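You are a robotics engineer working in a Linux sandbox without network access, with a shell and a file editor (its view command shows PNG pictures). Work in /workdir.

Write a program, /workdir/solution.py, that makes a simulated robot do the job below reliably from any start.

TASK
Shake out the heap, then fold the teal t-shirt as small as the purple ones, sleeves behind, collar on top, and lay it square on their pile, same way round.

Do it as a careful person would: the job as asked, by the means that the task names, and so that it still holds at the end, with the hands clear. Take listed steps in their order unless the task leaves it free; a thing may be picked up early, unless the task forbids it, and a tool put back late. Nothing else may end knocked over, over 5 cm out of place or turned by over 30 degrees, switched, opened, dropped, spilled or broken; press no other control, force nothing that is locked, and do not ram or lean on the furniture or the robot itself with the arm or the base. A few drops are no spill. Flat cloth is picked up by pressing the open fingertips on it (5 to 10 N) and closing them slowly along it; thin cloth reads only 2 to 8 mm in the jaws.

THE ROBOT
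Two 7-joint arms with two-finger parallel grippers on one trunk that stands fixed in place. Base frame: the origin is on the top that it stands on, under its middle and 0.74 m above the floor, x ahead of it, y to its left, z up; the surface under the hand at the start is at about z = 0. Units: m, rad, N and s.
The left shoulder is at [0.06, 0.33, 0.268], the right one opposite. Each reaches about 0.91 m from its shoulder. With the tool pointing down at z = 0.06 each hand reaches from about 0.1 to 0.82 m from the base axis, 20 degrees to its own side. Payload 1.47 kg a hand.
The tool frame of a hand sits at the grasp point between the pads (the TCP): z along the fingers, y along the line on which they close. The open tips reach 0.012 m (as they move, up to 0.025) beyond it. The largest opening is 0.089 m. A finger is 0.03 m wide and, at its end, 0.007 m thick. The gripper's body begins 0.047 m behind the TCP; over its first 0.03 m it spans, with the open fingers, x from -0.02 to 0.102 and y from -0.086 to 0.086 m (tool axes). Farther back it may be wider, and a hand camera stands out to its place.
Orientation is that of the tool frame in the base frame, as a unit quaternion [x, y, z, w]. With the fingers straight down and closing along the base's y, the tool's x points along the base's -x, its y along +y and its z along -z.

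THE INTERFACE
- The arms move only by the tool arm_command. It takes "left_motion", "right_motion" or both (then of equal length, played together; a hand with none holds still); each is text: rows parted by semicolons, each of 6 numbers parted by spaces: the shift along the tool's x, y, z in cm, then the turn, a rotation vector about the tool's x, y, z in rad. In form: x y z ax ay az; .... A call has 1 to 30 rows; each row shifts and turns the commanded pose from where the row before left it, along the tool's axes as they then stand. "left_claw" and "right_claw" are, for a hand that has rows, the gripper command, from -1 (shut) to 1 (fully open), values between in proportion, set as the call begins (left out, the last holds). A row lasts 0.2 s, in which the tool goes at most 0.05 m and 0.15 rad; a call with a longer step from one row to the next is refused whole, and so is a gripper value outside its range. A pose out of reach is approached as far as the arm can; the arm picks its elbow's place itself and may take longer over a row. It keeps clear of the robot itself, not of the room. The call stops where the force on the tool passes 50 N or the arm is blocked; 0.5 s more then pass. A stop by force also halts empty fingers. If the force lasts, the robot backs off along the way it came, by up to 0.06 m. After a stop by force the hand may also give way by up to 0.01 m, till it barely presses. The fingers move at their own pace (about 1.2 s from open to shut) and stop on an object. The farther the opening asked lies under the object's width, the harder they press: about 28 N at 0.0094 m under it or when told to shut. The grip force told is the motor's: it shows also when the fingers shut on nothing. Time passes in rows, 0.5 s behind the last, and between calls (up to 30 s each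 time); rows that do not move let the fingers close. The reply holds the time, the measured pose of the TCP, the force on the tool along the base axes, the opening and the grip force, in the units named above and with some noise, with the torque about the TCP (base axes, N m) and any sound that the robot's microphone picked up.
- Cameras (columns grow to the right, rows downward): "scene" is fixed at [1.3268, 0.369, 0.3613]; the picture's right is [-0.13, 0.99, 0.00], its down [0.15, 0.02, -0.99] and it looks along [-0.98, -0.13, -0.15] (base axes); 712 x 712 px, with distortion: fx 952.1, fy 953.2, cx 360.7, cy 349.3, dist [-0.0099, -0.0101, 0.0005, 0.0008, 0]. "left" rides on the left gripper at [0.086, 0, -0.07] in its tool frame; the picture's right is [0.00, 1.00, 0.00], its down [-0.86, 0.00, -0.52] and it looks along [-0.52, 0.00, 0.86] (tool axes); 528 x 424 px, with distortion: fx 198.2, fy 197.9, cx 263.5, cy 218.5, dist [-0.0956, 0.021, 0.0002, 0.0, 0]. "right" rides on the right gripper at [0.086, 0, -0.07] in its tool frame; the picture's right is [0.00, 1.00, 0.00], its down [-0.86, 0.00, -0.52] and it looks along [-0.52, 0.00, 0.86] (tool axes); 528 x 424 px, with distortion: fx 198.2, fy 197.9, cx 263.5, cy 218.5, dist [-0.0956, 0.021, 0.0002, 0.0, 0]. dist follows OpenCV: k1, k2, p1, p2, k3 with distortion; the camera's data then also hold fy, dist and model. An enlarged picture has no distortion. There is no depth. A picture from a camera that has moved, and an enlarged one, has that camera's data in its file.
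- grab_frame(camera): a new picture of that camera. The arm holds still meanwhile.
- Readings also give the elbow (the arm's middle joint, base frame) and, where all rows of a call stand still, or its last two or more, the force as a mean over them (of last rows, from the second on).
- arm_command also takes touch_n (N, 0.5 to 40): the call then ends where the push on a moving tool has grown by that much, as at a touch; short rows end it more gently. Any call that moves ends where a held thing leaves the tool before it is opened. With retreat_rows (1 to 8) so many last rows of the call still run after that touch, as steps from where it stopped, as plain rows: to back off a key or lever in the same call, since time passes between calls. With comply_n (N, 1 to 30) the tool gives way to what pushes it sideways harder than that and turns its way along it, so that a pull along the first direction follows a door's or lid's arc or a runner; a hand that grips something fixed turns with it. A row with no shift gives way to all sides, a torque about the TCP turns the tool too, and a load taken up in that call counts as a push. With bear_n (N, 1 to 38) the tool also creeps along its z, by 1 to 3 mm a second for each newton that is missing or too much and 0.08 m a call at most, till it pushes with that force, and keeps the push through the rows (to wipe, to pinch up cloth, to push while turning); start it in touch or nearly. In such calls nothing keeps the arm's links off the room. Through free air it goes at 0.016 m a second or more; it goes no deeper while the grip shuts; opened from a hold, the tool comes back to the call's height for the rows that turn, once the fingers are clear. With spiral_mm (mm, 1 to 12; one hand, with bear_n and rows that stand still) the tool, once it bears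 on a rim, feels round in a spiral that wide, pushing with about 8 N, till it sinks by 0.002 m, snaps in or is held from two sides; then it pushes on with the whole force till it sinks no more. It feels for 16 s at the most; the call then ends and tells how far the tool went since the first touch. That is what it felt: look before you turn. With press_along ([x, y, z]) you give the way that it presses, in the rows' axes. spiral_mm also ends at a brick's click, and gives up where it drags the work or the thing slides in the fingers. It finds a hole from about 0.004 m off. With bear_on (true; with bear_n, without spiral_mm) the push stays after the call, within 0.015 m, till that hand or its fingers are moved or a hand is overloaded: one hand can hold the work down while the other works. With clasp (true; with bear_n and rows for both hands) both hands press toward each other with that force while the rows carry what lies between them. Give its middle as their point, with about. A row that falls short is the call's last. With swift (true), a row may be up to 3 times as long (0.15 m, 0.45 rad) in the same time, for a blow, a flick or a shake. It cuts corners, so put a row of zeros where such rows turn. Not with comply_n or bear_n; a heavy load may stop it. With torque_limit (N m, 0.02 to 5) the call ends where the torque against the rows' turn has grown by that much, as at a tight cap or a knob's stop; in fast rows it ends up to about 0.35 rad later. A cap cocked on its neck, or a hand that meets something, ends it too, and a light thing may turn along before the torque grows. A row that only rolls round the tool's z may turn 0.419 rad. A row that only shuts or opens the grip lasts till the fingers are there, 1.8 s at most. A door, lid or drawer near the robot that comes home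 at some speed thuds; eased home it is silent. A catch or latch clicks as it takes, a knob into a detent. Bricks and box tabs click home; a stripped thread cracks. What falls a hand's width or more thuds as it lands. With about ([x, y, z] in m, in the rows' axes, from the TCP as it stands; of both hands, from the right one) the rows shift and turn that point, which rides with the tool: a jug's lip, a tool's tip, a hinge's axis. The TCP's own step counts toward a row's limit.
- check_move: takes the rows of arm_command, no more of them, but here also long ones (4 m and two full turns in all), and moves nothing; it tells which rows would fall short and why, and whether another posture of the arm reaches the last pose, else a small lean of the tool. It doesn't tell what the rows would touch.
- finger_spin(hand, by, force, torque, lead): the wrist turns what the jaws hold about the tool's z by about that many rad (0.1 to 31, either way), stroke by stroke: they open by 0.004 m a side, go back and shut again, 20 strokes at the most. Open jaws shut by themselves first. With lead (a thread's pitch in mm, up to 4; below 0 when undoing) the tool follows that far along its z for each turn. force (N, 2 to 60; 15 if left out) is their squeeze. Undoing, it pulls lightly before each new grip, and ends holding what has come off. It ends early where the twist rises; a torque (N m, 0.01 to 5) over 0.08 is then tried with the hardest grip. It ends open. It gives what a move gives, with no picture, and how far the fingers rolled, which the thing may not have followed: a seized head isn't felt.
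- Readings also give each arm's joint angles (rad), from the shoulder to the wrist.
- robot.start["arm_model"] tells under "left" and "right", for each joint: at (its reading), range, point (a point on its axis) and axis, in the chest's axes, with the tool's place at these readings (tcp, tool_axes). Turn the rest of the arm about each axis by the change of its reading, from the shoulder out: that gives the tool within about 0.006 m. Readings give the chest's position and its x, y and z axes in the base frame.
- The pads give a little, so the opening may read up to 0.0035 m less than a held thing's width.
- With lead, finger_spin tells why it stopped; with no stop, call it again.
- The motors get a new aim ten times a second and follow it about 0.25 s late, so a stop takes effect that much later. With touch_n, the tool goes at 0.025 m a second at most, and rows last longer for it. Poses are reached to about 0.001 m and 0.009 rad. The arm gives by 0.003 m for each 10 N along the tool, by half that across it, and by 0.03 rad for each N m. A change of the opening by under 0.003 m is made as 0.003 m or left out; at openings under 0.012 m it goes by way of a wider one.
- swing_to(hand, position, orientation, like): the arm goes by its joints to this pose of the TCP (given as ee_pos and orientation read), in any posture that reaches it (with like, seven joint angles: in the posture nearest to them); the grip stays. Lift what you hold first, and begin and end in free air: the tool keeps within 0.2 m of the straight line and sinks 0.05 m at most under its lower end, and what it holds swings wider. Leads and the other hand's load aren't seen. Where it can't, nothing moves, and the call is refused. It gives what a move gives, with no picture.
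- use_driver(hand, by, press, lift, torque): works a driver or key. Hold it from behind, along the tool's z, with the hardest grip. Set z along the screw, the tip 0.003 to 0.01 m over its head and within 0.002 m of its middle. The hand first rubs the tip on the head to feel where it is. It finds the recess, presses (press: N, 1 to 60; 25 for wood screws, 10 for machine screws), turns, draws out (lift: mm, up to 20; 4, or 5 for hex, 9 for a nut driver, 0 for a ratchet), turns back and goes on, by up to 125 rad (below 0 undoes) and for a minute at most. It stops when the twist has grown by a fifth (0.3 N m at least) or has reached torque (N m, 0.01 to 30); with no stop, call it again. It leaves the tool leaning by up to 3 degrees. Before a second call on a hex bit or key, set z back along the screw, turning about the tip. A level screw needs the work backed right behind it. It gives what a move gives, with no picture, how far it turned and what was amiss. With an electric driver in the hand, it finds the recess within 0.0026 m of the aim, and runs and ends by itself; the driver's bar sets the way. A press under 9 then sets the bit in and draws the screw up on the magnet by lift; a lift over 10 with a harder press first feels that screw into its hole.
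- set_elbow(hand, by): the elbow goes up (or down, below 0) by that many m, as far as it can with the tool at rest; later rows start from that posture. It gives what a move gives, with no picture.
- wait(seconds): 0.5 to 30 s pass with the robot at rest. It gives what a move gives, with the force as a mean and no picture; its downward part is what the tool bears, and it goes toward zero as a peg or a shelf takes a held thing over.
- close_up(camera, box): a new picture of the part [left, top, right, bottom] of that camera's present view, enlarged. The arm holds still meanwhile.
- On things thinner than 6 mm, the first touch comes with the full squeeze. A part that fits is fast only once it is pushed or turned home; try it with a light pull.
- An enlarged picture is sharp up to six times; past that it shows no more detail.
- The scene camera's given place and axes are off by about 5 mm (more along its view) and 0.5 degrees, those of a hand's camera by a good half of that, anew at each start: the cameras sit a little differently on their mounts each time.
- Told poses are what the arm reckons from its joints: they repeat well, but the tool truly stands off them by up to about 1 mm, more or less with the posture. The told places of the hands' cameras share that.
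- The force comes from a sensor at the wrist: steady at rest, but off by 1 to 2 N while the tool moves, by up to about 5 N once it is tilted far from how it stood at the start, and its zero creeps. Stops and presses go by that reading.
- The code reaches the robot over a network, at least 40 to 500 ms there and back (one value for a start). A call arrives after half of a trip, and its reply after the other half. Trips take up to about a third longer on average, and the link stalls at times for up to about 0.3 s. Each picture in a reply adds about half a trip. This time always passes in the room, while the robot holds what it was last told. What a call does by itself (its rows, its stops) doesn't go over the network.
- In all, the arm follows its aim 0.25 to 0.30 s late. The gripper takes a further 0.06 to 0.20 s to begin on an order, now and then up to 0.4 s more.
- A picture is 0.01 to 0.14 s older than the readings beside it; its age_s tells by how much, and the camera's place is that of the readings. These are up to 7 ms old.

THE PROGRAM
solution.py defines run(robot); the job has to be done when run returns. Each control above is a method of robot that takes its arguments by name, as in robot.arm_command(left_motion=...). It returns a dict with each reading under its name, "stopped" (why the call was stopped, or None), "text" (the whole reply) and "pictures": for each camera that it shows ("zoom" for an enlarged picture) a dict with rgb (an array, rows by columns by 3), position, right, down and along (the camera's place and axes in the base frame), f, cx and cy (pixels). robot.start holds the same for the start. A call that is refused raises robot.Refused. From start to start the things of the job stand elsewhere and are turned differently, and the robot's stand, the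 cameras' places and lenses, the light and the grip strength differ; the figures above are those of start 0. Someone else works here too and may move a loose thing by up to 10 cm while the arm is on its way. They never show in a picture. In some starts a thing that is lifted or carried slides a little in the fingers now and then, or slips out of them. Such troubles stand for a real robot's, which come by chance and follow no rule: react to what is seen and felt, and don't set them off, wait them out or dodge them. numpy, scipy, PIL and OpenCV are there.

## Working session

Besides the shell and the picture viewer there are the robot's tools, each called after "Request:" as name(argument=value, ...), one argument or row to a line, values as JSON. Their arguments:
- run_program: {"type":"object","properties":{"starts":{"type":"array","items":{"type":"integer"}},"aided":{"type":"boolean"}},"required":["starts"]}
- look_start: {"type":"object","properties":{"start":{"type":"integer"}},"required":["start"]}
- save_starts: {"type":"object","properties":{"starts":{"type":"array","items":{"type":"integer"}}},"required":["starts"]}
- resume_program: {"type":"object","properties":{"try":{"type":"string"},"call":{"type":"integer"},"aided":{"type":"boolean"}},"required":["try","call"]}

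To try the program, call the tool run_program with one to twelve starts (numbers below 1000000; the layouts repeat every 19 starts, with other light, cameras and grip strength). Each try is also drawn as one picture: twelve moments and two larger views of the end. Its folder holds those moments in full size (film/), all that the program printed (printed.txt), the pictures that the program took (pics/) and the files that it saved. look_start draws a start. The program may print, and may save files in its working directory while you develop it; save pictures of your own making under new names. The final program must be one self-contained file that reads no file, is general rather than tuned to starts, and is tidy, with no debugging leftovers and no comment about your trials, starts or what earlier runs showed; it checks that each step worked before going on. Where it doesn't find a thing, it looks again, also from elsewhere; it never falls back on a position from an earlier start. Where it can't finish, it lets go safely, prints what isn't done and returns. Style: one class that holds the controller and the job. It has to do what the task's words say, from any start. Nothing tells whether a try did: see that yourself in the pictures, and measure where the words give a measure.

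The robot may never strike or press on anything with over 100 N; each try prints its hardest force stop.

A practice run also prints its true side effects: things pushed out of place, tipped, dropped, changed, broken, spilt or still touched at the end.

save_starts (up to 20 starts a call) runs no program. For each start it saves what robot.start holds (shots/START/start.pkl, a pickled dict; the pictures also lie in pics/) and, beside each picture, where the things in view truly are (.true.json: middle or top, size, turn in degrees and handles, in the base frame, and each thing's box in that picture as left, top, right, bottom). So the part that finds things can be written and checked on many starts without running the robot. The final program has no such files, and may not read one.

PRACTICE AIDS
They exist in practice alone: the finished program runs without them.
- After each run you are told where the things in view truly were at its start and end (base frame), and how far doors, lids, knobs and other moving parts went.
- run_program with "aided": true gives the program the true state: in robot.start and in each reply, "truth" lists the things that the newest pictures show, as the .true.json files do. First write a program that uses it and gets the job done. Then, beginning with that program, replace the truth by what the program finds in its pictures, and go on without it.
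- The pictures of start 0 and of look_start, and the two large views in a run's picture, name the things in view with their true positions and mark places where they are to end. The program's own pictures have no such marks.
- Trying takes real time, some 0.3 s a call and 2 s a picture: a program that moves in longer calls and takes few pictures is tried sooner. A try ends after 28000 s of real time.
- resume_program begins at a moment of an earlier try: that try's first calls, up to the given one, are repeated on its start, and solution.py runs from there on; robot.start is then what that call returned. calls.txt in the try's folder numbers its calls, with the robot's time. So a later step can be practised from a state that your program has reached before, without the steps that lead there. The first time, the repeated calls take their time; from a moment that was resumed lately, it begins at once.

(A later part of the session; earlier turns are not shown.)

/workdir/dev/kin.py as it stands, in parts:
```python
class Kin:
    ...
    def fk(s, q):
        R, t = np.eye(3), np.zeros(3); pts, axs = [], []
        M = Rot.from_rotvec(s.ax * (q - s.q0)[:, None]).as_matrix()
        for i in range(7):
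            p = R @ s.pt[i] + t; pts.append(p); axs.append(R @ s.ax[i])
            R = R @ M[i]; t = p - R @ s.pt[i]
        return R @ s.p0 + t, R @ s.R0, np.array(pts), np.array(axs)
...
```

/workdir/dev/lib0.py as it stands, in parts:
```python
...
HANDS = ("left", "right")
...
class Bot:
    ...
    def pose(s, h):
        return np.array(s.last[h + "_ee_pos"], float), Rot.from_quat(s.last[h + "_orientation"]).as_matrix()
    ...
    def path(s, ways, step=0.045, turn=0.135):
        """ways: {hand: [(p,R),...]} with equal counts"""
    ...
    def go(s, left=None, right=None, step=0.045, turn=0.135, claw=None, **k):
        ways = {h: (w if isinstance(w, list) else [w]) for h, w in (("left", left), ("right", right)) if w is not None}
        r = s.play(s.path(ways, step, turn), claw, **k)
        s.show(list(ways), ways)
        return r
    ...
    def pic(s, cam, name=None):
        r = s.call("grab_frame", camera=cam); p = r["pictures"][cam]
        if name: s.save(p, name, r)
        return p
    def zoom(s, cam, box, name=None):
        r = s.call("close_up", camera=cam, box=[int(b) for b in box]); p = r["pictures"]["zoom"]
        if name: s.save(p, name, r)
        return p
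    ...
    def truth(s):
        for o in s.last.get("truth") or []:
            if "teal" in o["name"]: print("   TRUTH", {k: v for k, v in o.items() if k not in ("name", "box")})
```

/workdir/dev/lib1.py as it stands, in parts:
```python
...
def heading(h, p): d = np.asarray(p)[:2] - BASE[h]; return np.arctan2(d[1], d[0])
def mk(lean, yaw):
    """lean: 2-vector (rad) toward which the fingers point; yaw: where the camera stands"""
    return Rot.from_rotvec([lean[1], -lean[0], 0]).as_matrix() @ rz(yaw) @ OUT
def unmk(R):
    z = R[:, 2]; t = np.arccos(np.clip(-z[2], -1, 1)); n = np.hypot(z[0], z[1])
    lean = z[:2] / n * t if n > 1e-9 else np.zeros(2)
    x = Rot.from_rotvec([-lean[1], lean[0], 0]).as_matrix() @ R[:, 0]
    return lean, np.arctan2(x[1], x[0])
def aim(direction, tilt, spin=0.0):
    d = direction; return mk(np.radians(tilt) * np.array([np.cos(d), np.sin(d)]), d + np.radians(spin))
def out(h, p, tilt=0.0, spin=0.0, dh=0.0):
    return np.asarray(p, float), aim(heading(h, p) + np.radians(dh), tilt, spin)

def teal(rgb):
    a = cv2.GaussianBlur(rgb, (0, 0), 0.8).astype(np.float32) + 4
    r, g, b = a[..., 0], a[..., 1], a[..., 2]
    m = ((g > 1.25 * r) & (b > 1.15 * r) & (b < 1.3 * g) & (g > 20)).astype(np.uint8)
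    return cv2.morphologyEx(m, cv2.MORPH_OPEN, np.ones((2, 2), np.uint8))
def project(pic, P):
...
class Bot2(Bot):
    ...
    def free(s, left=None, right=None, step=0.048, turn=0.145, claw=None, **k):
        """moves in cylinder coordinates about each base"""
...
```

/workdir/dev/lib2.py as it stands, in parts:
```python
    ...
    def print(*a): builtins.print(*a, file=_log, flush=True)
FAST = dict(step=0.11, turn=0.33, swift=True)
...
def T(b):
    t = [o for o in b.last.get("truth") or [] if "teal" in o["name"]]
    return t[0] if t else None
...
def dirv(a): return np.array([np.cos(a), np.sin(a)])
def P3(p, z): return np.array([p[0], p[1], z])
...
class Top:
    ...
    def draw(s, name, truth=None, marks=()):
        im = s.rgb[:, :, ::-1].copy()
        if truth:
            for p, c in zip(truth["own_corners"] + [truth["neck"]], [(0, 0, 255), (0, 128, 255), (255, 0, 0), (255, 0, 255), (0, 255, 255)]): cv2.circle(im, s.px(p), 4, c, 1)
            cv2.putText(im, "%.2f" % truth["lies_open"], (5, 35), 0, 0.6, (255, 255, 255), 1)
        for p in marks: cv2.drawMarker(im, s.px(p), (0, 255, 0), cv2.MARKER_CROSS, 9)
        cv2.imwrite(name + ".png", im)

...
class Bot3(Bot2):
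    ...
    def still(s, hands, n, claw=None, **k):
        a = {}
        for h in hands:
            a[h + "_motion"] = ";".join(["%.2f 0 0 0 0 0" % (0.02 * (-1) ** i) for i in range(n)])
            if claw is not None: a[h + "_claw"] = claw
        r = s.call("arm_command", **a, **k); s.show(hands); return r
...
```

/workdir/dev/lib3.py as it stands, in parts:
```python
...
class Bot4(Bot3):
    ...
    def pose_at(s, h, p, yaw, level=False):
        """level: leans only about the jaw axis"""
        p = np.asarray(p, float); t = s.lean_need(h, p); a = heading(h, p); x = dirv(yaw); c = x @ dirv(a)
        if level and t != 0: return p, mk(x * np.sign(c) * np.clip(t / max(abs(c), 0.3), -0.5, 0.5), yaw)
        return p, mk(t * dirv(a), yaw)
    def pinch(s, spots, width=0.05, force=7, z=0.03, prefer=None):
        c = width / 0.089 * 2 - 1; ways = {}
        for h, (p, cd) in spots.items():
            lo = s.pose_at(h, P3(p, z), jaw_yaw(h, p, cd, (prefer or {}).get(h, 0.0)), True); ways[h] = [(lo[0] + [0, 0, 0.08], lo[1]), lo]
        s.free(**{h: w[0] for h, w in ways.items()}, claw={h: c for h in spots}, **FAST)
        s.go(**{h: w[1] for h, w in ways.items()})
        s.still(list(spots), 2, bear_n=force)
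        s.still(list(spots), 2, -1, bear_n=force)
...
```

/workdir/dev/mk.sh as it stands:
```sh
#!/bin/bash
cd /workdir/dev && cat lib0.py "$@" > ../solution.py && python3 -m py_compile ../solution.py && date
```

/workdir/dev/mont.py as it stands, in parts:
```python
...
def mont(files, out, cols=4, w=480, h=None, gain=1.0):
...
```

```bash
cd /workdir && cat runs/006_start3/log.txt | cut -c1-220 && cat runs/006_start3/calls.txt | tail -16 | cut -c1-100; python3 dev/mont.py runs/006_start3/t_b0.png runs/006_start3/v_b0z.pkl -c 2 -w 800 -H 680 -g 1.3
```

```text
#1 t=84.5 rt=1.8/2 l p=[0.258 0.284 0.11 ] F=[ 0.6 -0.2 -0.4] w=0.0496 q=[ 0.05 -0.49  0.13  2.83  0.12  1.12  0.08]
#1 t=84.5 rt=1.8/2 r p=[0.518 0.358 0.11 ] F=[-0.2 -0.1  0.1] w=0.0496 q=[ 0.93  1.22  0.17  0.65 -0.23  0.78  0.13]
#2 t=86.0 rt=3.4/5 l p=[0.258 0.283 0.03 ] F=[ 0.5  0.  -0.1] w=0.0496 q=[ 0.05 -0.2   0.14  2.9   0.13  0.76  0.08]
#2 t=86.0 rt=3.4/5 r p=[0.519 0.36  0.03 ] F=[-0.3  0.2  0.9] w=0.0500 q=[ 0.94  1.39  0.16  0.58 -0.23  0.68  0.13]
#3 t=87.3 rt=5.5/11 l p=[0.258 0.283 0.027] F=[0.  0.4 7.1] w=0.0504 q=[ 0.05 -0.19  0.15  2.91  0.13  0.74  0.09]
#3 t=87.3 rt=5.5/11 r p=[0.521 0.362 0.029] F=[-1.2 -1.3  4.8] w=0.0500 q=[ 0.95  1.47  0.16  0.43 -0.21  0.74  0.1 ]
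#4 t=90.8 rt=15.0/26 l p=[0.259 0.283 0.029] F=[-0.2 -0.4  8.5] w=0.0040 q=[ 0.05 -0.2   0.15  2.91  0.13  0.75  0.09]
#4 t=90.8 rt=15.0/26 r p=[0.52  0.364 0.031] F=[-1.6  1.6  6.6] w=0.0044 q=[ 0.95  1.44  0.16  0.48 -0.22  0.71  0.11]
#5 t=93.9 rt=14.3/40 l p=[0.482 0.45  0.465] F=[ 0.  -0.1 -0.4] w=0.0036 q=[ 0.27 -0.02 -0.53  1.37 -0.01  1.8  -2.14] SHORT 0.005
#5 t=93.9 rt=14.3/40 r p=[0.482 0.152 0.461] F=[-0.2  0.6 -0.6] w=0.0044 q=[ 1.02  0.16 -0.18  1.41  0.04  0.98  1.76] SHORT 0.009
#6 t=96.1 rt=8.7/49 l p=[0.481 0.45  0.465] F=[-0.2  0.3 -0.3] w=0.0036 q=[ 0.29 -0.02 -0.55  1.37 -0.01  1.8  -2.14]
#6 t=96.1 rt=8.7/49 r p=[0.482 0.153 0.464] F=[-0.5  0.7  0. ] w=0.0044 q=[ 1.01  0.17 -0.18  1.4   0.03  0.99  1.77]
   TRUTH {'centre': [0.484, 0.319, 0.268], 'corners': [[0.552, 0.138, 0.163], [0.495, 0.528, 0.265], [0.495, 0.528, 0.265], [0.501, 0.118, 0.18]], 'top_z': 0.471, 'own_corners': [[0.499, 0.123, 0.169], [0.48, 0.167, 0.45
#7 t=99.2 rt=11.9/61 l p=[0.651 0.557 0.102] F=[-0.3 -0.2 -0.4] w=0.0036 q=[-0.01  0.74 -0.49  1.43  0.37  1.06 -2.45]
#7 t=99.2 rt=11.9/61 r p=[0.649 0.255 0.1  ] F=[-0.4  0.2 -0.3] w=0.0044 q=[ 0.84  1.07 -0.06  1.16  0.2   0.12  1.57]
#8 t=103.8 rt=20.1/81 l p=[0.1   0.546 0.037] F=[ 0.1 -0.1 -0.6] w=0.0036 q=[-0.39 -0.46 -1.13  2.88 -0.58  0.84 -2.37]
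#8 t=103.8 rt=20.1/81 r p=[0.236 0.276 0.04 ] F=[-0.3  0.2  0.2] w=0.0040 q=[ 1.31  0.76 -0.03  1.49  0.03  0.89  1.74]
#9 t=106.7 rt=10.9/92 l p=[0.099 0.546 0.037] F=[ 0.2 -0.1 -0.3] w=0.0440 q=[-0.39 -0.46 -1.13  2.88 -0.59  0.84 -2.37]
#9 t=106.7 rt=10.9/92 r p=[0.234 0.276 0.04 ] F=[-0.3  0.1  0. ] w=0.0440 q=[ 1.32  0.76 -0.03  1.5   0.03  0.88  1.74]
#10 t=108.2 rt=3.0/95 l p=[0.099 0.545 0.137] F=[ 0.2  0.  -0.8] w=0.0440 q=[-0.55 -0.8  -0.82  2.76 -0.51  1.31 -2.32]
#10 t=108.2 rt=3.0/95 r p=[0.235 0.276 0.14 ] F=[-0.6  0.1  0. ] w=0.0440 q=[ 1.31  0.63 -0.03  1.42  0.02  1.1   1.74]
#11 t=111.0 rt=1.2/96 r p=[ 0.421 -0.098  0.35 ] F=[-0.2  0.2 -0.3] w=0.0440 q=[ 0.81 -0.31 -0.2   2.05 -0.07  1.23  0.06]
#12 t=113.4 rt=1.9/98 l p=[0.344 0.514 0.501] F=[-0.6  0.1  0.2] w=0.0888 q=[-0.8  -0.5   0.13  1.76  0.08  1.66 -0.08]
#13 pic b0 rt=0.9 (424, 528, 3)
   TRUTH {'centre': [0.314, 0.479, 0.004], 'corners': [[0.5, 0.283, 0.012], [0.553, 0.589, 0.008], [0.099, 0.581, 0.017], [0.196, 0.27, 0.009]], 'top_z': 0.027, 'own_corners': [[0.5, 0.283, 0.012], [0.213, 0.265, 0.014],
#14 pic b0z rt=0.9 (425, 528, 3)
34 80.6 s arm_command
35 81.0 s grab_frame
36 84.5 s arm_command
37 86.0 s arm_command
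38 87.3 s arm_command
39 90.8 s arm_command
40 93.9 s arm_command
41 96.1 s arm_command
42 99.2 s arm_command
43 103.8 s arm_command
44 106.7 s arm_command
45 108.2 s arm_command
46 111.0 s arm_command
47 113.4 s arm_command
48 113.8 s grab_frame
49 114.4 s close_up
```

View /workdir/tmp/a.jpg

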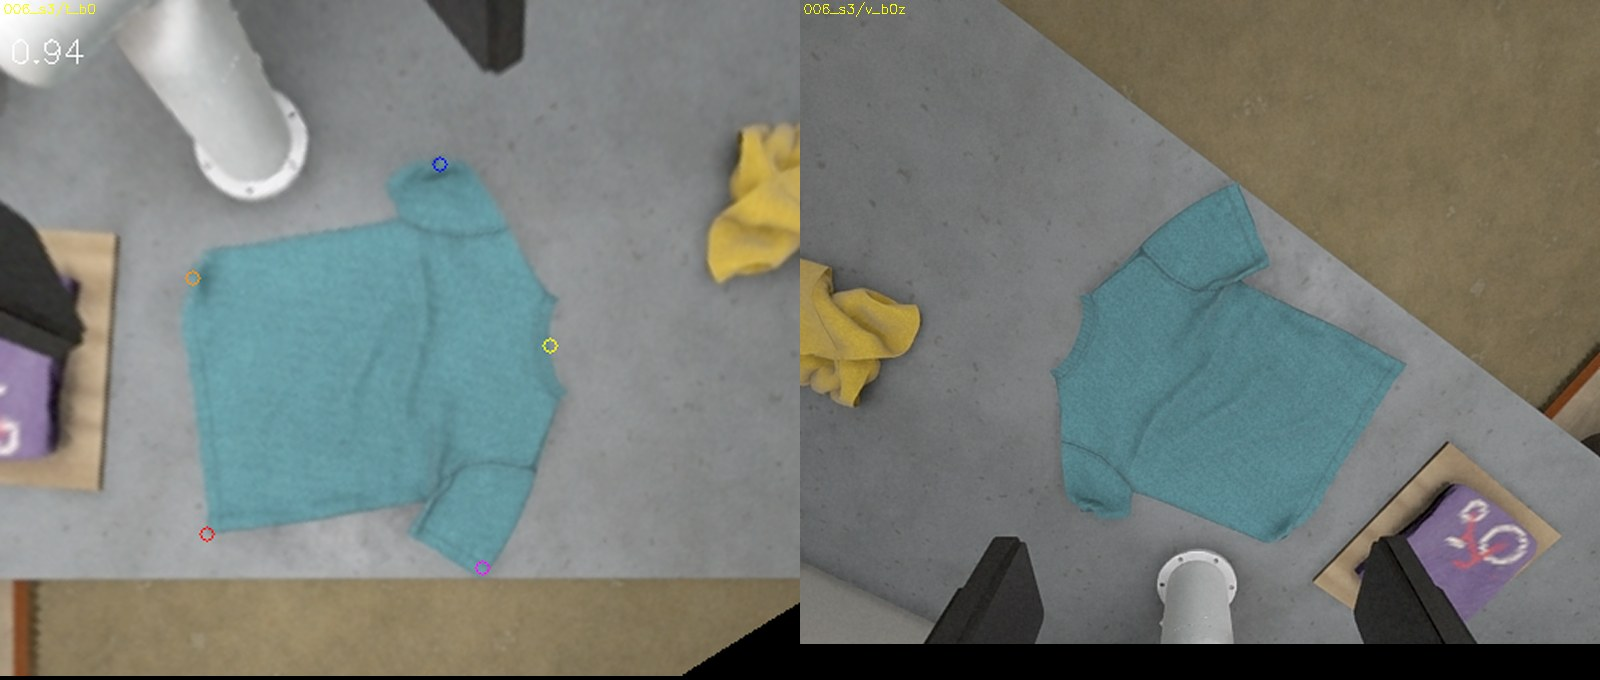

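View /workdir/runs/006_start3/film.png

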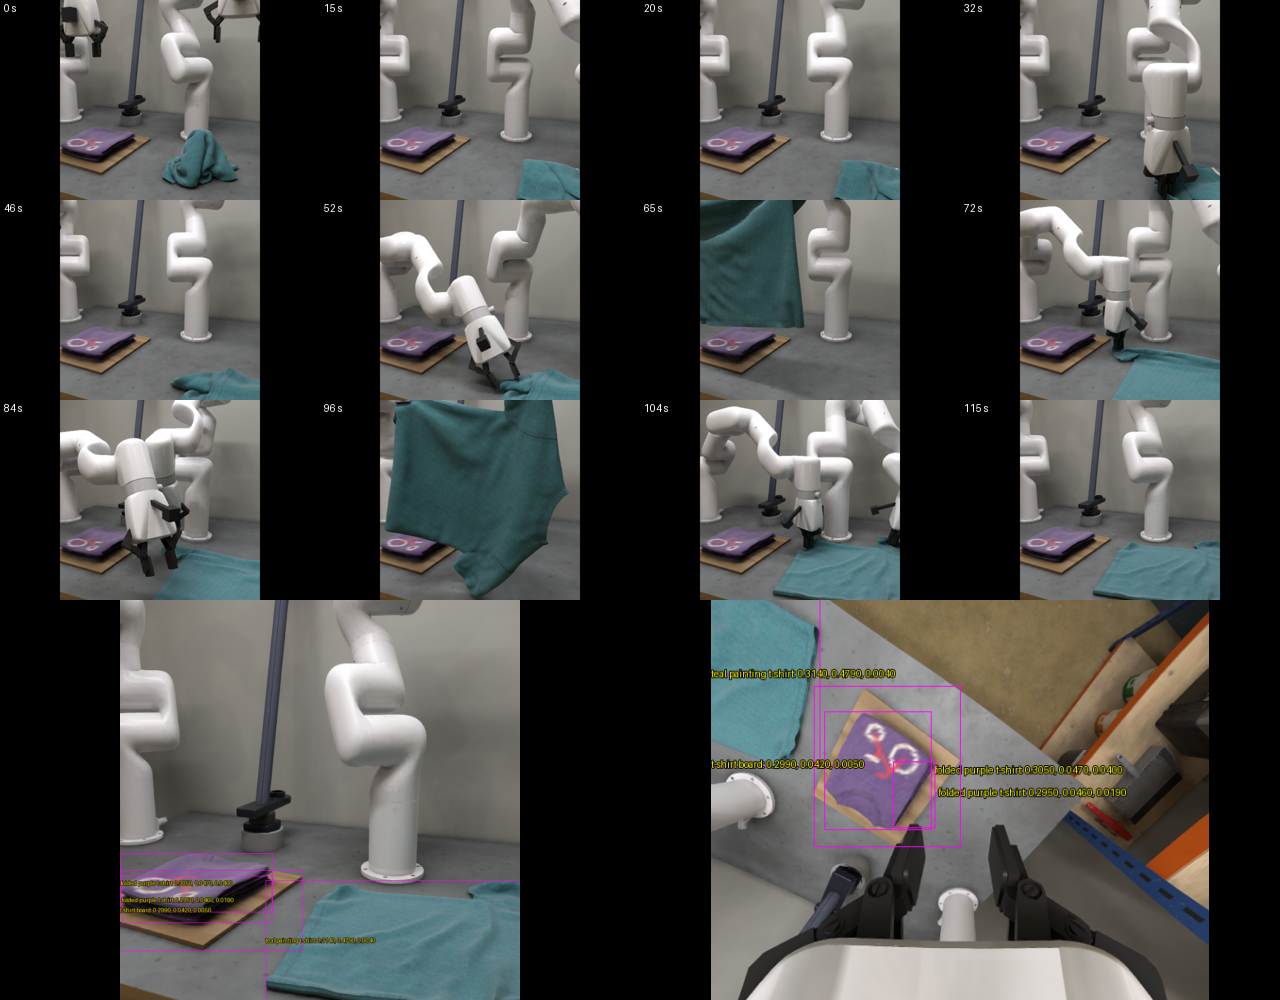

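```bash
cd /workdir && cat > dev/an.py <<'EOF'
import sys; sys.path.insert(0,'/workdir/dev')
DRY=True
for f in ['lib0.py','lib1.py','kin.py','lib2.py']: exec(open('/workdir/dev/'+f).read())
def ortho(pic, box, res=0.001, z=0.004):
    X, Y = np.meshgrid(np.arange(box[0], box[1], res), np.arange(box[2], box[3], res), indexing="ij")
    u, v, ok = project(pic, np.stack([X, Y, X * 0 + z], -1))
    return cv2.remap(pic["rgb"], u.astype(np.float32), v.astype(np.float32), cv2.INTER_CUBIC) * ok[..., None].astype(np.uint8)
def load(f): return pickle.load(open(f,'rb'))
EOF
python3 - <<'EOF'
exec(open('/workdir/dev/an.py').read())
d=load('runs/006_start3/v_b0z.pkl'); box=(0.0,0.6,0.2,0.8)
im=ortho(d['pic'],box); m=teal(im)
cs,_=cv2.findContours(m,cv2.RETR_EXTERNAL,cv2.CHAIN_APPROX_NONE); c=max(cs,key=len)
ap=cv2.approxPolyDP(c,2.5,True)[:,0,::-1]*0.001+[box[0],box[2]]
print(ap)
print([t for t in d['truth'] if 'teal' in t['name']])
o=cv2.resize(im[:,:,::-1],None,fx=1.6,fy=1.6,interpolation=cv2.INTER_CUBIC)
o=np.clip((o.astype(float)-110)*2+110,0,255).astype(np.uint8)
cv2.imwrite('tmp/a.jpg',o)
EOF
```

```text
[[0.083 0.574]
 [0.075 0.545]
 [0.082 0.533]
 [0.081 0.515]
 [0.093 0.494]
 [0.104 0.484]
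 [0.115 0.485]
 [0.134 0.496]
 [0.145 0.494]
 [0.158 0.433]
 [0.179 0.289]
 [0.185 0.277]
 [0.203 0.264]
 [0.22  0.263]
 [0.237 0.255]
 [0.279 0.253]
 [0.34  0.266]
 [0.476 0.283]
 [0.497 0.282]
 [0.5   0.285]
 [0.49  0.377]
 [0.465 0.525]
 [0.468 0.528]
 [0.498 0.509]
 [0.504 0.512]
 [0.549 0.589]
 [0.549 0.593]
 [0.537 0.603]
 [0.468 0.641]
 [0.361 0.674]
 [0.339 0.687]
 [0.326 0.676]
 [0.289 0.667]
 [0.255 0.669]
 [0.236 0.677]
 [0.217 0.657]
 [0.126 0.606]]
[{'name': 'teal painting t-shirt', 'centre': [0.314, 0.479, 0.004], 'corners': [[0.5, 0.283, 0.012], [0.553, 0.589, 0.008], [0.099, 0.581, 0.017], [0.196, 0.27, 0.009]], 'top_z': 0.027, 'own_corners': [[0.5, 0.283, 0.012], [0.213, 0.265, 0.014], [0.085, 0.544, 0.008], [0.538, 0.592, 0.015]], 'lies_open': 0.94, 'neck': [0.289, 0.668, 0.002]}]
```

View /workdir/tmp/a.jpg

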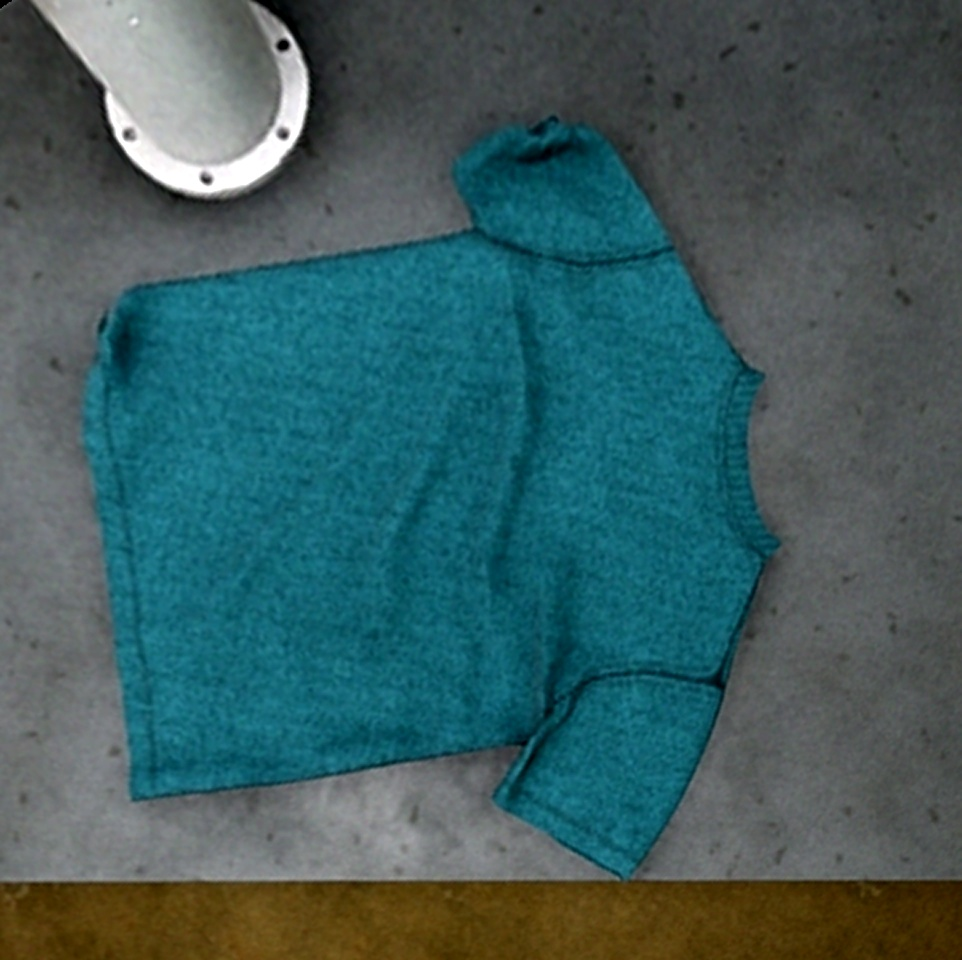

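```bash
cd /workdir/dev && cat > lib4.py <<'EOF'

class Frame:
    def __init__(s, O, th): s.O = np.array(O, float); s.th = th; s.v = dirv(th); s.u = dirv(th - np.pi / 2)
    def w(s, u, v): return s.O + u * s.u + v * s.v
    def l(s, p): d = np.asarray(p)[..., :2] - s.O; return np.stack([d @ s.u, d @ s.v], -1)
class Bot5(Bot4):
    def look(s, name, at=(0.35, 0.48), marks=()):
        s.free(right=out("right", [0.42, -0.1, 0.35], 10), **FAST)
        a = heading("left", at); p = P3(np.array(at) - 0.0 * dirv(a), 0.42)
        s.free(left=(p, aim(a, 12)), claw={"left": 1}, **FAST)
        t = Top(s.zoom("left", [80, 10, 450, 307], name), (-0.1, 0.66, 0.05, 0.95)); t.draw("t_" + name, T(s), marks); s.truth(); return t
    def arc(s, ends, hk=0.8, n=8, z1=0.034, lift=0.0):
        P = {}
        for h, q in ends.items():
            p, R = s.pose(h); yaw = unmk(R)[1]; d = np.linalg.norm(q - p[:2]) / 2; lean0 = unmk(R)[0]; P[h] = []
            lean1 = unmk(s.pose_at(h, P3(q, z1), yaw, True)[1])[0]
            for i in range(1, n + 1):
                a = np.pi * i / n; k = (1 - np.cos(a)) / 2
                P[h].append((P3(p[:2] + (q - p[:2]) * k, p[2] + (z1 - p[2]) * k + (hk * d + lift) * np.sin(a)), mk(lean0 + (lean1 - lean0) * k, yaw)))
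        s.go(**P)
    def let(s, hands, w=0.03):
        s.still(hands, 1, w / 0.089 * 2 - 1)
        s.go(**{h: (s.pose(h)[0] + [0, 0, 0.08], None) for h in hands})
EOF
cat > e5.py <<'EOF'
@guard
def run(robot):
    b = Bot5(robot)
    F = Frame([0.339, 0.264], np.radians(97)); w = 0.04
    for sg, uh, us in ((1, 0.155, 0.215), (-1, 0.145, 0.205)):
        cd = F.th - np.pi / 2
        b.pinch({"left": (F.w(sg * us, 0.30), cd), "right": (F.w(sg * uh, 0.022), cd)}, w, prefer={"left": -0.6})
        F.O = F.O + sg * F.u * w / 2
        b.truth()
        ends = {}
        for h in HANDS:
            u, v = F.l(b.pose(h)[0]); ends[h] = F.w(sg * 0.19 - u, v)
        b.arc(ends, lift=0.01)
        b.let(HANDS)
        t = b.look("c%d" % sg, marks=[F.w(a, c) for a in (-0.095, 0.095) for c in (0, 0.4)])
    b.pinch({"left": (F.w(0, 0.385), F.th)}, w)
    F.O = F.O + F.v * w / 2
    u, v = F.l(b.pose("left")[0])
    b.arc({"left": F.w(u, 0.40 - v)}, hk=0.6, n=12, z1=0.045)
    b.let(["left"])
    t = b.look("c2", marks=[F.w(a, c) for a in (-0.095, 0.095) for c in (-0.02, 0.2)])
EOF
./mk.sh lib1.py kin.py lib2.py lib3.py lib4.py e5.py; python3 fake.py 3 runs/006_start3/v_b0.pkl | grep -v "^#" | cut -c1-150
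```

```text
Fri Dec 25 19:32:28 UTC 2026
      [left rows 7 minelbowx -0.04 err 0.000 dq 0.28 elbow [0.18 0.4  0.53] wrist [0.45 0.55 0.36]] 
      [right rows 7 minelbowx 0.03 err 0.000 dq 0.30 elbow [ 0.23 -0.12  0.39] wrist [0.44 0.15 0.31]] 
      [left rows 2 minelbowx 0.16 err 0.000 dq 0.10 elbow [0.21 0.42 0.5 ] wrist [0.45 0.55 0.28]] 
      [right rows 2 minelbowx 0.22 err 0.000 dq 0.07 elbow [ 0.24 -0.11  0.36] wrist [0.44 0.15 0.23]] 
      [left rows 2 minelbowx 0.17 err 0.000 dq 0.00 elbow [0.21 0.42 0.5 ] wrist [0.45 0.55 0.28]] 
      [right rows 2 minelbowx 0.23 err 0.000 dq 0.00 elbow [ 0.24 -0.11  0.36] wrist [0.44 0.15 0.23]] 
      [left rows 2 minelbowx 0.17 err 0.000 dq 0.00 elbow [0.21 0.42 0.5 ] wrist [0.45 0.55 0.28]] 
      [right rows 2 minelbowx 0.23 err 0.000 dq 0.00 elbow [ 0.24 -0.11  0.36] wrist [0.44 0.15 0.23]] 
   TRUTH {'centre': [0.314, 0.479, 0.004], 'corners': [[0.5, 0.283, 0.012], [0.553, 0.589, 0.008], [0.099, 0.581, 0.017], [0.196, 0.27, 0.009]], 'top_
      [left rows 8 minelbowx 0.04 err 0.000 dq 0.13 elbow [0.1  0.37 0.56] wrist [0.26 0.51 0.28]] 
      [right rows 8 minelbowx 0.18 err 0.000 dq 0.05 elbow [ 0.2  -0.1   0.41] wrist [0.36 0.16 0.25]] 
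      [left rows 1 minelbowx 0.06 err 0.000 dq 0.00 elbow [0.1  0.37 0.56] wrist [0.26 0.51 0.28]] 
      [right rows 1 minelbowx 0.18 err 0.000 dq 0.00 elbow [ 0.2  -0.1   0.41] wrist [0.36 0.16 0.25]] 
      [left rows 2 minelbowx 0.01 err 0.000 dq 0.15 elbow [0.05 0.32 0.57] wrist [0.26 0.51 0.36]] 
      [right rows 2 minelbowx 0.16 err 0.000 dq 0.07 elbow [ 0.18 -0.12  0.44] wrist [0.37 0.16 0.33]] 
      [right rows 5 minelbowx 0.01 err 0.000 dq 0.28 elbow [ 0.05 -0.39  0.56] wrist [ 0.33 -0.17  0.58]] 
      [left rows 6 minelbowx -0.05 err 0.000 dq 0.35 elbow [-0.01  0.2   0.53] wrist [0.25 0.41 0.65]] 
   TRUTH {'centre': [0.314, 0.479, 0.004], 'corners': [[0.5, 0.283, 0.012], [0.553, 0.589, 0.008], [0.099, 0.581, 0.017], [0.196, 0.27, 0.009]], 'top_
      [left rows 5 minelbowx -0.03 err 0.000 dq 0.18 elbow [0.06 0.24 0.55] wrist [0.1  0.53 0.37]] 
      [right rows 5 minelbowx 0.04 err 0.000 dq 0.21 elbow [ 0.1  -0.12  0.48] wrist [0.19 0.2  0.36]] 
      [left rows 2 minelbowx 0.05 err 0.000 dq 0.19 elbow [0.07 0.32 0.57] wrist [0.11 0.53 0.29]] 
      [right rows 2 minelbowx 0.09 err 0.000 dq 0.08 elbow [ 0.1  -0.1   0.45] wrist [0.19 0.2  0.28]] 
      [left rows 2 minelbowx 0.06 err 0.000 dq 0.00 elbow [0.07 0.32 0.57] wrist [0.11 0.53 0.29]] 
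      [right rows 2 minelbowx 0.09 err 0.000 dq 0.00 elbow [ 0.1  -0.1   0.45] wrist [0.19 0.2  0.28]] 
      [left rows 2 minelbowx 0.06 err 0.000 dq 0.00 elbow [0.07 0.32 0.57] wrist [0.11 0.53 0.29]] 
      [right rows 2 minelbowx 0.09 err 0.000 dq 0.00 elbow [ 0.1  -0.1   0.45] wrist [0.19 0.2  0.28]] 
   TRUTH {'centre': [0.314, 0.479, 0.004], 'corners': [[0.5, 0.283, 0.012], [0.553, 0.589, 0.008], [0.099, 0.581, 0.017], [0.196, 0.27, 0.009]], 'top_
      [left rows 8 minelbowx 0.03 err 0.000 dq 0.16 elbow [0.1  0.36 0.56] wrist [0.24 0.51 0.28]] 
      [right rows 8 minelbowx 0.09 err 0.000 dq 0.03 elbow [ 0.13 -0.09  0.43] wrist [0.24 0.21 0.28]] 
      [left rows 1 minelbowx 0.06 err 0.000 dq 0.00 elbow [0.1  0.36 0.56] wrist [0.24 0.51 0.28]] 
      [right rows 1 minelbowx 0.11 err 0.000 dq 0.00 elbow [ 0.13 -0.09  0.43] wrist [0.24 0.21 0.28]] 
      [left rows 2 minelbowx 0.04 err 0.000 dq 0.18 elbow [0.08 0.27 0.56] wrist [0.26 0.5  0.36]] 
      [right rows 2 minelbowx 0.11 err 0.000 dq 0.08 elbow [ 0.12 -0.11  0.46] wrist [0.24 0.21 0.36]] 
      [right rows 5 minelbowx 0.01 err 0.000 dq 0.25 elbow [ 0.05 -0.39  0.56] wrist [ 0.33 -0.17  0.58]] 
      [left rows 4 minelbowx -0.04 err 0.000 dq 0.28 elbow [-0.01  0.2   0.53] wrist [0.25 0.41 0.65]] 
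   TRUTH {'centre': [0.314, 0.479, 0.004], 'corners': [[0.5, 0.283, 0.012], [0.553, 0.589, 0.008], [0.099, 0.581, 0.017], [0.196, 0.27, 0.009]], 'top_
      [left rows 4 minelbowx -0.04 err 0.000 dq 0.24 elbow [0.08 0.35 0.56] wrist [0.25 0.58 0.36]] 
      [left rows 2 minelbowx 0.06 err 0.000 dq 0.13 elbow [0.11 0.41 0.55] wrist [0.25 0.59 0.28]] 
      [left rows 2 minelbowx 0.08 err 0.000 dq 0.00 elbow [0.11 0.41 0.55] wrist [0.25 0.59 0.28]] 
      [left rows 2 minelbowx 0.08 err 0.000 dq 0.00 elbow [0.11 0.41 0.55] wrist [0.25 0.59 0.28]] 
      [left rows 12 minelbowx -0.07 err 0.000 dq 0.14 elbow [0.04 0.27 0.56] wrist [0.27 0.3  0.29]] 
      [left rows 1 minelbowx -0.01 err 0.000 dq 0.00 elbow [0.04 0.27 0.56] wrist [0.27 0.3  0.29]] 
      [left rows 2 minelbowx -0.09 err 0.000 dq 0.21 elbow [-0.04  0.23  0.53] wrist [0.27 0.3  0.37]] 
      [right rows 1 minelbowx 0.01 err 0.000 dq 0.00 elbow [ 0.05 -0.39  0.56] wrist [ 0.33 -0.17  0.58]] 
      [left rows 4 minelbowx -0.10 err 0.000 dq 0.22 elbow [-0.02  0.21  0.53] wrist [0.25 0.41 0.65]] 
   TRUTH {'centre': [0.314, 0.479, 0.004], 'corners': [[0.5, 0.283, 0.012], [0.553, 0.589, 0.008], [0.099, 0.581, 0.017], [0.196, 0.27, 0.009]], 'top_
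```

Request:
resume_program(
  try="006_start3",
  call=49,
  aided=true,
)

```text
start 3: the program ran to its end; ended at 174 s after 30 calls; force stops 0; side effects: none; picture: runs/007_start3/film.png
truly, at the start (base frame, m): teal painting t-shirt middle [0.324, 0.404, 0.032], its own corners (two of the hem, then the upper outer ends) [[0.391, 0.403, 0.002], [0.337, 0.4, 0.001], [0.281, 0.498, 0.001], [0.382, 0.323, 0.001]], the middle of its top edge [0.229, 0.426, 0.002], 20% lying open; folded purple t-shirt middle [0.305, 0.047, 0.04], turned 87.0 degrees; folded purple t-shirt middle [0.295, 0.046, 0.019], turned 85.0 degrees; t-shirt board middle [0.299, 0.042, 0.005], turned 86.0 degrees
truly, at the end (base frame, m): teal painting t-shirt middle [0.334, 0.397, 0.017], its own corners (two of the hem, then the upper outer ends) [[0.403, 0.285, 0.012], [0.274, 0.28, 0.019], [0.293, 0.44, 0.013], [0.345, 0.431, 0.005]], the middle of its top edge [0.336, 0.338, 0.008], 31% lying open; folded purple t-shirt middle [0.305, 0.047, 0.04], turned 87.0 degrees; folded purple t-shirt middle [0.295, 0.046, 0.019], turned 85.0 degrees; t-shirt board middle [0.299, 0.042, 0.005], turned 86.0 degrees
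```

```bash
cd /workdir && cat runs/007_start3/log.txt | cut -c1-250 | sed 's/q=\[.*\]//' ; cat > dev/om.py <<'EOF'
exec(open('/workdir/dev/an.py').read())
import argparse
from mont import mont
a=argparse.ArgumentParser(); a.add_argument('f',nargs='+'); a.add_argument('-c',type=int,default=3); a.add_argument('-w',type=int,default=560); a.add_argument('-b',type=float,nargs=4,default=[0.0,0.6,0.2,0.8]); a.add_argument('-z',type=float,default=0.006)
a=a.parse_args(); ims=[]
for f in a.f:
    d=load(f); res=(a.b[3]-a.b[2])/a.w; im=ortho(d['pic'],a.b,res,a.z); m=teal(im)>0
    g=np.median(im[m][:,1]) if m.any() else 100
    o=np.clip((im[:,:,::-1].astype(float)*130/g-110)*1.5+110,0,255).astype(np.uint8).copy()
    for x in np.arange(np.ceil(a.b[0]*10)/10,a.b[1],0.1):
        for y in np.arange(np.ceil(a.b[2]*10)/10,a.b[3],0.1): cv2.drawMarker(o,(int((y-a.b[2])/res),int((x-a.b[0])/res)),(255,255,255),cv2.MARKER_CROSS,5)
    cv2.putText(o,f.replace('runs/','').replace('start','s').replace('.pkl',''),(3,13),0,0.45,(0,255,255),1); ims.append(o)
mont(ims,'/workdir/tmp/a.jpg',a.c,ims[0].shape[1],ims[0].shape[0])
EOF
python3 dev/om.py runs/007_start3/v_c1.pkl runs/007_start3/v_c-1.pkl runs/007_start3/v_c2.pkl
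```

```text
#1 t=118.6 rt=1.7/2 l p=[0.516 0.586 0.111] F=[-0.1  0.   0. ] w=0.0404 
#1 t=118.6 rt=1.7/2 r p=[0.49  0.305 0.113] F=[-0.6  0.4  0. ] w=0.0400 
#2 t=120.0 rt=1.6/3 l p=[0.516 0.589 0.03 ] F=[0.1 0.1 0. ] w=0.0404 
#2 t=120.0 rt=1.6/3 r p=[0.49  0.305 0.03 ] F=[-0.3 -0.1  1.5] w=0.0400 
#3 t=121.3 rt=3.9/7 l p=[0.517 0.589 0.027] F=[-1.1 -0.4  3.9] w=0.0404 
#3 t=121.3 rt=3.9/7 r p=[0.491 0.306 0.03 ] F=[-0.7 -0.9  5.5] w=0.0404 
#4 t=123.5 rt=10.3/18 l p=[0.518 0.589 0.027] F=[0.2 0.  6.8] w=0.0032 
#4 t=123.5 rt=10.3/18 r p=[0.49  0.308 0.031] F=[-1.7 -0.3  7. ] w=0.0024 
   TRUTH {'centre': [0.33, 0.481, 0.004], 'corners': [[0.5, 0.285, 0.007], [0.51, 0.627, 0.001], [0.088, 0.557, 0.001], [0.211, 0.269, 0.009]], 'top_z': 0.025, 'own_corners': [[0.497, 0.288, 0.009], [0.228, 0.264, 0.014], [0.093, 0.545, 0.007], [0.52
#5 t=126.0 rt=16.7/34 l p=[0.313 0.563 0.031] F=[ 0.8 -0.7  3.5] w=0.0032 
#5 t=126.0 rt=16.7/34 r p=[0.41  0.298 0.032] F=[0.2 0.2 4.2] w=0.0024 
#6 t=128.3 rt=9.7/44 l p=[0.313 0.563 0.031] F=[-0.8  0.3  2.7] w=0.0300 
#6 t=128.3 rt=9.7/44 r p=[0.408 0.299 0.031] F=[-1.   1.   4.5] w=0.0308 
#7 t=129.7 rt=4.8/49 l p=[0.313 0.562 0.109] F=[ 0.1  0.2 -0.1] w=0.0300 
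#7 t=129.7 rt=4.8/49 r p=[0.409 0.299 0.108] F=[-0.5  0.6 -0.3] w=0.0304 
#8 t=132.5 rt=1.4/50 r p=[ 0.419 -0.1    0.349] F=[-0.2  0.4  0.2] w=0.0304 
#9 t=134.6 rt=1.0/51 l p=[0.35 0.48 0.42] F=[-0.3  0.4  0.4] w=0.0884 
#10 pic c1 rt=1.1 (425, 528, 3)
   TRUTH {'centre': [0.311, 0.478, 0.005], 'corners': [[0.467, 0.274, 0.012], [0.386, 0.682, 0.005], [0.092, 0.551, 0.008], [0.215, 0.271, 0.008]], 'top_z': 0.03, 'own_corners': [[0.412, 0.275, 0.013], [0.232, 0.266, 0.014], [0.104, 0.547, 0.007], [0
#11 t=139.0 rt=2.1/54 l p=[0.121 0.539 0.109] F=[ 0.3 -0.3 -0.5] w=0.0404 
#11 t=139.0 rt=2.1/54 r p=[0.214 0.272 0.11 ] F=[-0.4  0.4  0.3] w=0.0404 
#12 t=141.1 rt=4.9/59 l p=[0.117 0.54  0.03 ] F=[ 0.4 -0.4  0.4] w=0.0404 
#12 t=141.1 rt=4.9/59 r p=[0.212 0.27  0.03 ] F=[-0.5  0.3  0.4] w=0.0404 
#13 t=143.0 rt=6.2/65 l p=[0.118 0.54  0.028] F=[ 1.  -1.4 11.8] w=0.0404 
#13 t=143.0 rt=6.2/65 r p=[0.213 0.271 0.027] F=[ 0.1 -0.8  4.8] w=0.0404 
#14 t=145.5 rt=11.5/77 l p=[0.118 0.54  0.03 ] F=[1.4 0.4 5.4] w=0.0044 
#14 t=145.5 rt=11.5/77 r p=[0.214 0.272 0.028] F=[-0.1 -1.   8. ] w=0.0032 
   TRUTH {'centre': [0.299, 0.478, 0.005], 'corners': [[0.457, 0.275, 0.012], [0.351, 0.694, 0.002], [0.107, 0.582, 0.009], [0.22, 0.251, 0.001]], 'top_z': 0.03, 'own_corners': [[0.403, 0.277, 0.013], [0.216, 0.269, 0.004], [0.116, 0.551, 0.006], [0.
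#15 t=148.2 rt=15.8/93 l p=[0.299 0.561 0.032] F=[-0.2 -0.3  2.9] w=0.0040 
#15 t=148.2 rt=15.8/93 r p=[0.268 0.278 0.031] F=[-1.1 -0.3  4.2] w=0.0032 
#16 t=150.8 rt=20.5/113 l p=[0.298 0.561 0.031] F=[-0.5 -0.1  1.7] w=0.0300 
#16 t=150.8 rt=20.5/113 r p=[0.267 0.278 0.03 ] F=[-0.8  0.6  3.3] w=0.0300 
#17 t=152.3 rt=6.0/119 l p=[0.298 0.562 0.111] F=[ 0.2  0.  -0.2] w=0.0300 
#17 t=152.3 rt=6.0/119 r p=[0.267 0.277 0.108] F=[-0.1  0.   0.2] w=0.0300 
#18 t=154.3 rt=1.7/121 r p=[ 0.42  -0.102  0.35 ] F=[0.1 0.2 0.1] w=0.0300 
#19 t=156.1 rt=1.1/122 l p=[0.35 0.48 0.42] F=[-0.3  0.1  0. ] w=0.0888 
#20 pic c-1 rt=1.8 (425, 528, 3)
   TRUTH {'centre': [0.324, 0.482, 0.008], 'corners': [[0.457, 0.275, 0.012], [0.385, 0.673, 0.007], [0.216, 0.653, 0.008], [0.264, 0.258, 0.012]], 'top_z': 0.038, 'own_corners': [[0.404, 0.277, 0.013], [0.281, 0.27, 0.021], [0.288, 0.571, 0.025], [0
#21 t=158.6 rt=1.3/125 l p=[0.291 0.644 0.109] F=[0.3 0.2 0.4] w=0.0400 
#22 t=160.0 rt=1.8/127 l p=[0.292 0.647 0.03 ] F=[0.  0.1 0.2] w=0.0400 
#23 t=161.3 rt=4.9/132 l p=[0.292 0.647 0.026] F=[-0.9 -1.3  5.3] w=0.0404 
#24 t=163.4 rt=9.4/141 l p=[0.294 0.648 0.028] F=[ 0.2 -0.4  7.2] w=0.0024 
#25 t=166.9 rt=13.6/155 l p=[0.333 0.316 0.043] F=[0.1 0.1 0. ] w=0.0024 
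#26 t=168.6 rt=8.6/164 l p=[0.332 0.317 0.043] F=[ 0.1 -0.2  0.1] w=0.0304 
#27 t=169.9 rt=4.8/168 l p=[0.332 0.317 0.123] F=[0.1 0.  0.5] w=0.0304 
#28 t=171.1 rt=2.2/171 r p=[ 0.419 -0.1    0.35 ] F=[-0.4  0.3  0.6] w=0.0300 
#29 t=172.8 rt=1.0/171 l p=[0.351 0.481 0.419] F=[-0.6 -0.3  0.2] w=0.0888 
#30 pic c2 rt=1.1 (425, 528, 3)
   TRUTH {'centre': [0.334, 0.397, 0.017], 'corners': [[0.457, 0.284, 0.012], [0.42, 0.488, 0.009], [0.232, 0.46, 0.019], [0.252, 0.266, 0.01]], 'top_z': 0.074, 'own_corners': [[0.403, 0.285, 0.012], [0.274, 0.28, 0.019], [0.293, 0.44, 0.013], [0.345
```

View /workdir/tmp/a.jpg

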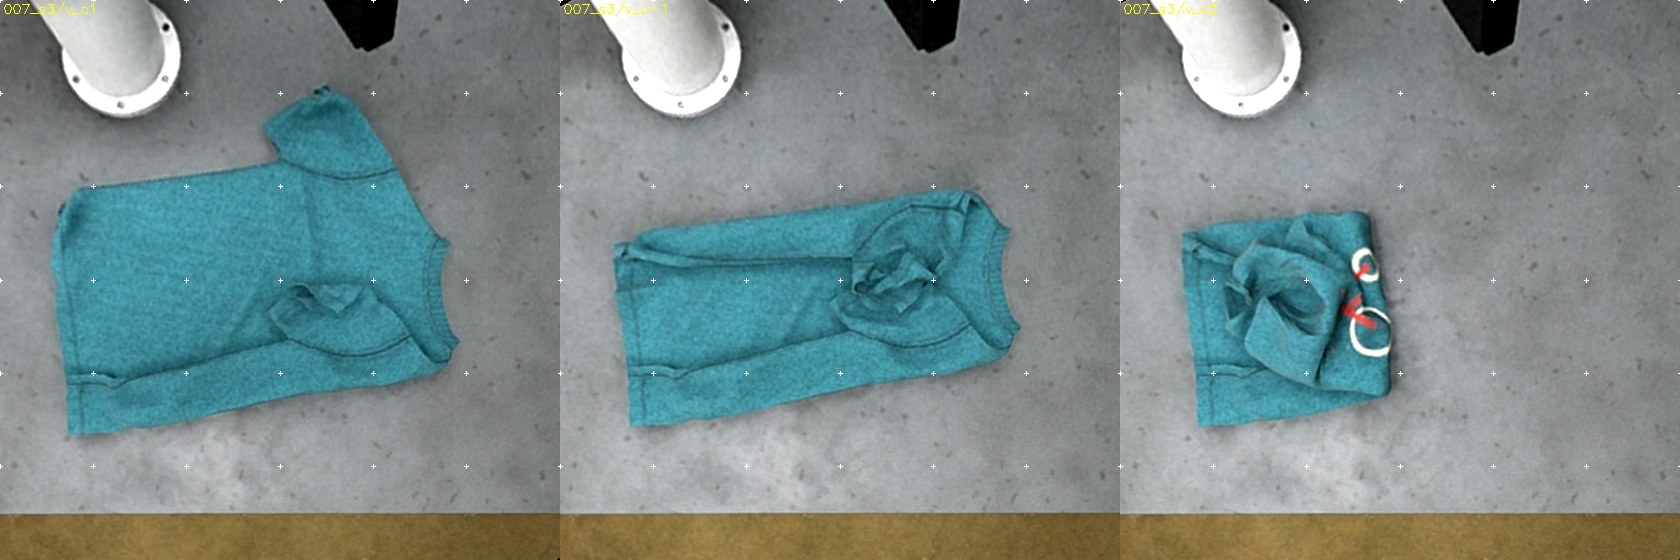

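```bash
cd /workdir && python3 - <<'EOF'
exec(open('/workdir/dev/an.py').read())
s=load('shots/0/start.pkl')
for h in HANDS:
    print(h, np.array(s['arm_model'][h]['range']).T)
    k=Kin(s,h); print(k.fk(np.zeros(7))[2]); print(k.fk(np.zeros(7))[3]); print(k.fk(np.zeros(7))[:2])
print(s['text'][:1500])
EOF
ls runs/007_start3/film | head -20
```

```text
left [[-3.054 -2.025 -3.054 -0.052 -3.054 -1.658 -3.054]
 [ 3.054  2.059  3.054  3.159  3.054  3.107  3.054]]
[[ 0.06   0.33   0.268]
 [ 0.06   0.33   0.268]
 [ 0.06   0.33   0.561]
 [ 0.112  0.33   0.561]
 [ 0.035  0.33   0.903]
 [ 0.035  0.33   0.903]
 [-0.041  0.33   1.   ]]
[[ 0.  0. -1.]
 [ 0.  1.  0.]
 [-0.  0. -1.]
 [ 0.  1. -0.]
 [-0.  0. -1.]
 [ 0.  1. -0.]
 [-0. -0. -1.]]
(array([-0.041,  0.33 ,  1.15 ]), array([[-1., -0.,  0.],
       [ 0., -1.,  0.],
       [ 0.,  0.,  1.]]))
right [[-3.054 -2.025 -3.054 -0.052 -3.054 -1.658 -3.054]
 [ 3.054  2.059  3.054  3.159  3.054  3.107  3.054]]
[[ 0.06  -0.33   0.268]
 [ 0.06  -0.33   0.268]
 [ 0.06  -0.33   0.561]
 [ 0.112 -0.33   0.561]
 [ 0.035 -0.33   0.903]
 [ 0.035 -0.33   0.903]
 [-0.041 -0.33   1.   ]]
[[ 0.  0.  1.]
 [ 0.  1.  0.]
 [ 0. -0.  1.]
 [ 0.  1.  0.]
 [ 0.  0.  1.]
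 [ 0.  1.  0.]
 [ 0. -0.  1.]]
(array([-0.041, -0.33 ,  1.15 ]), array([[-1., -0.,  0.],
       [ 0., -1., -0.],
       [ 0., -0.,  1.]]))
time: 0.0
left_ee_pos: [0.3947, 0.4369, 0.3479]
left_orientation: [0.0, 1.0, 0.001, 0.0]
left_contact_force: [0.0, 0.0, 0.0]
left_wrist_torque: [0.0, 0.0, 0.0]
left_width: 0.0888
left_finger_force: 0.1
left_joint angles: [-1.037, -0.524, 0.543, 2.103, 0.26, 1.499, 2.567]
left_elbow: [0.0289, 0.224, 0.544]
right_ee_pos: [0.389, 0.0437, 0.3091]
right_orientation: [0.0, 1.0, -0.001, 0.0]
right_contact_force: [0.0, 0.0, 0.0]
right_wrist_torque: [0.0, 0.0, 0.0]
right_width: 0.0888
right_finger_force: 0.1
right_joint angles: [0.766, 0.063, 0.086, 1.733, -0.007, 1.346, -2.286]
right_elbow: [0.1081, -0.278, 0.5569]
chest position: [-0.0001, -0.0001, 0.2678]
chest axes: [[1.0, -0.0002, 0.0], [0.0002, 1.0, 0.0], [0.0, 0.0, 1.0]]
00_81s.png
01_86s.png
02_94s.png
03_100s.png
04_107s.png
05_114s.png
06_128s.png
07_139s.png
08_148s.png
09_156s.png
10_167s.png
11_174s.png
```

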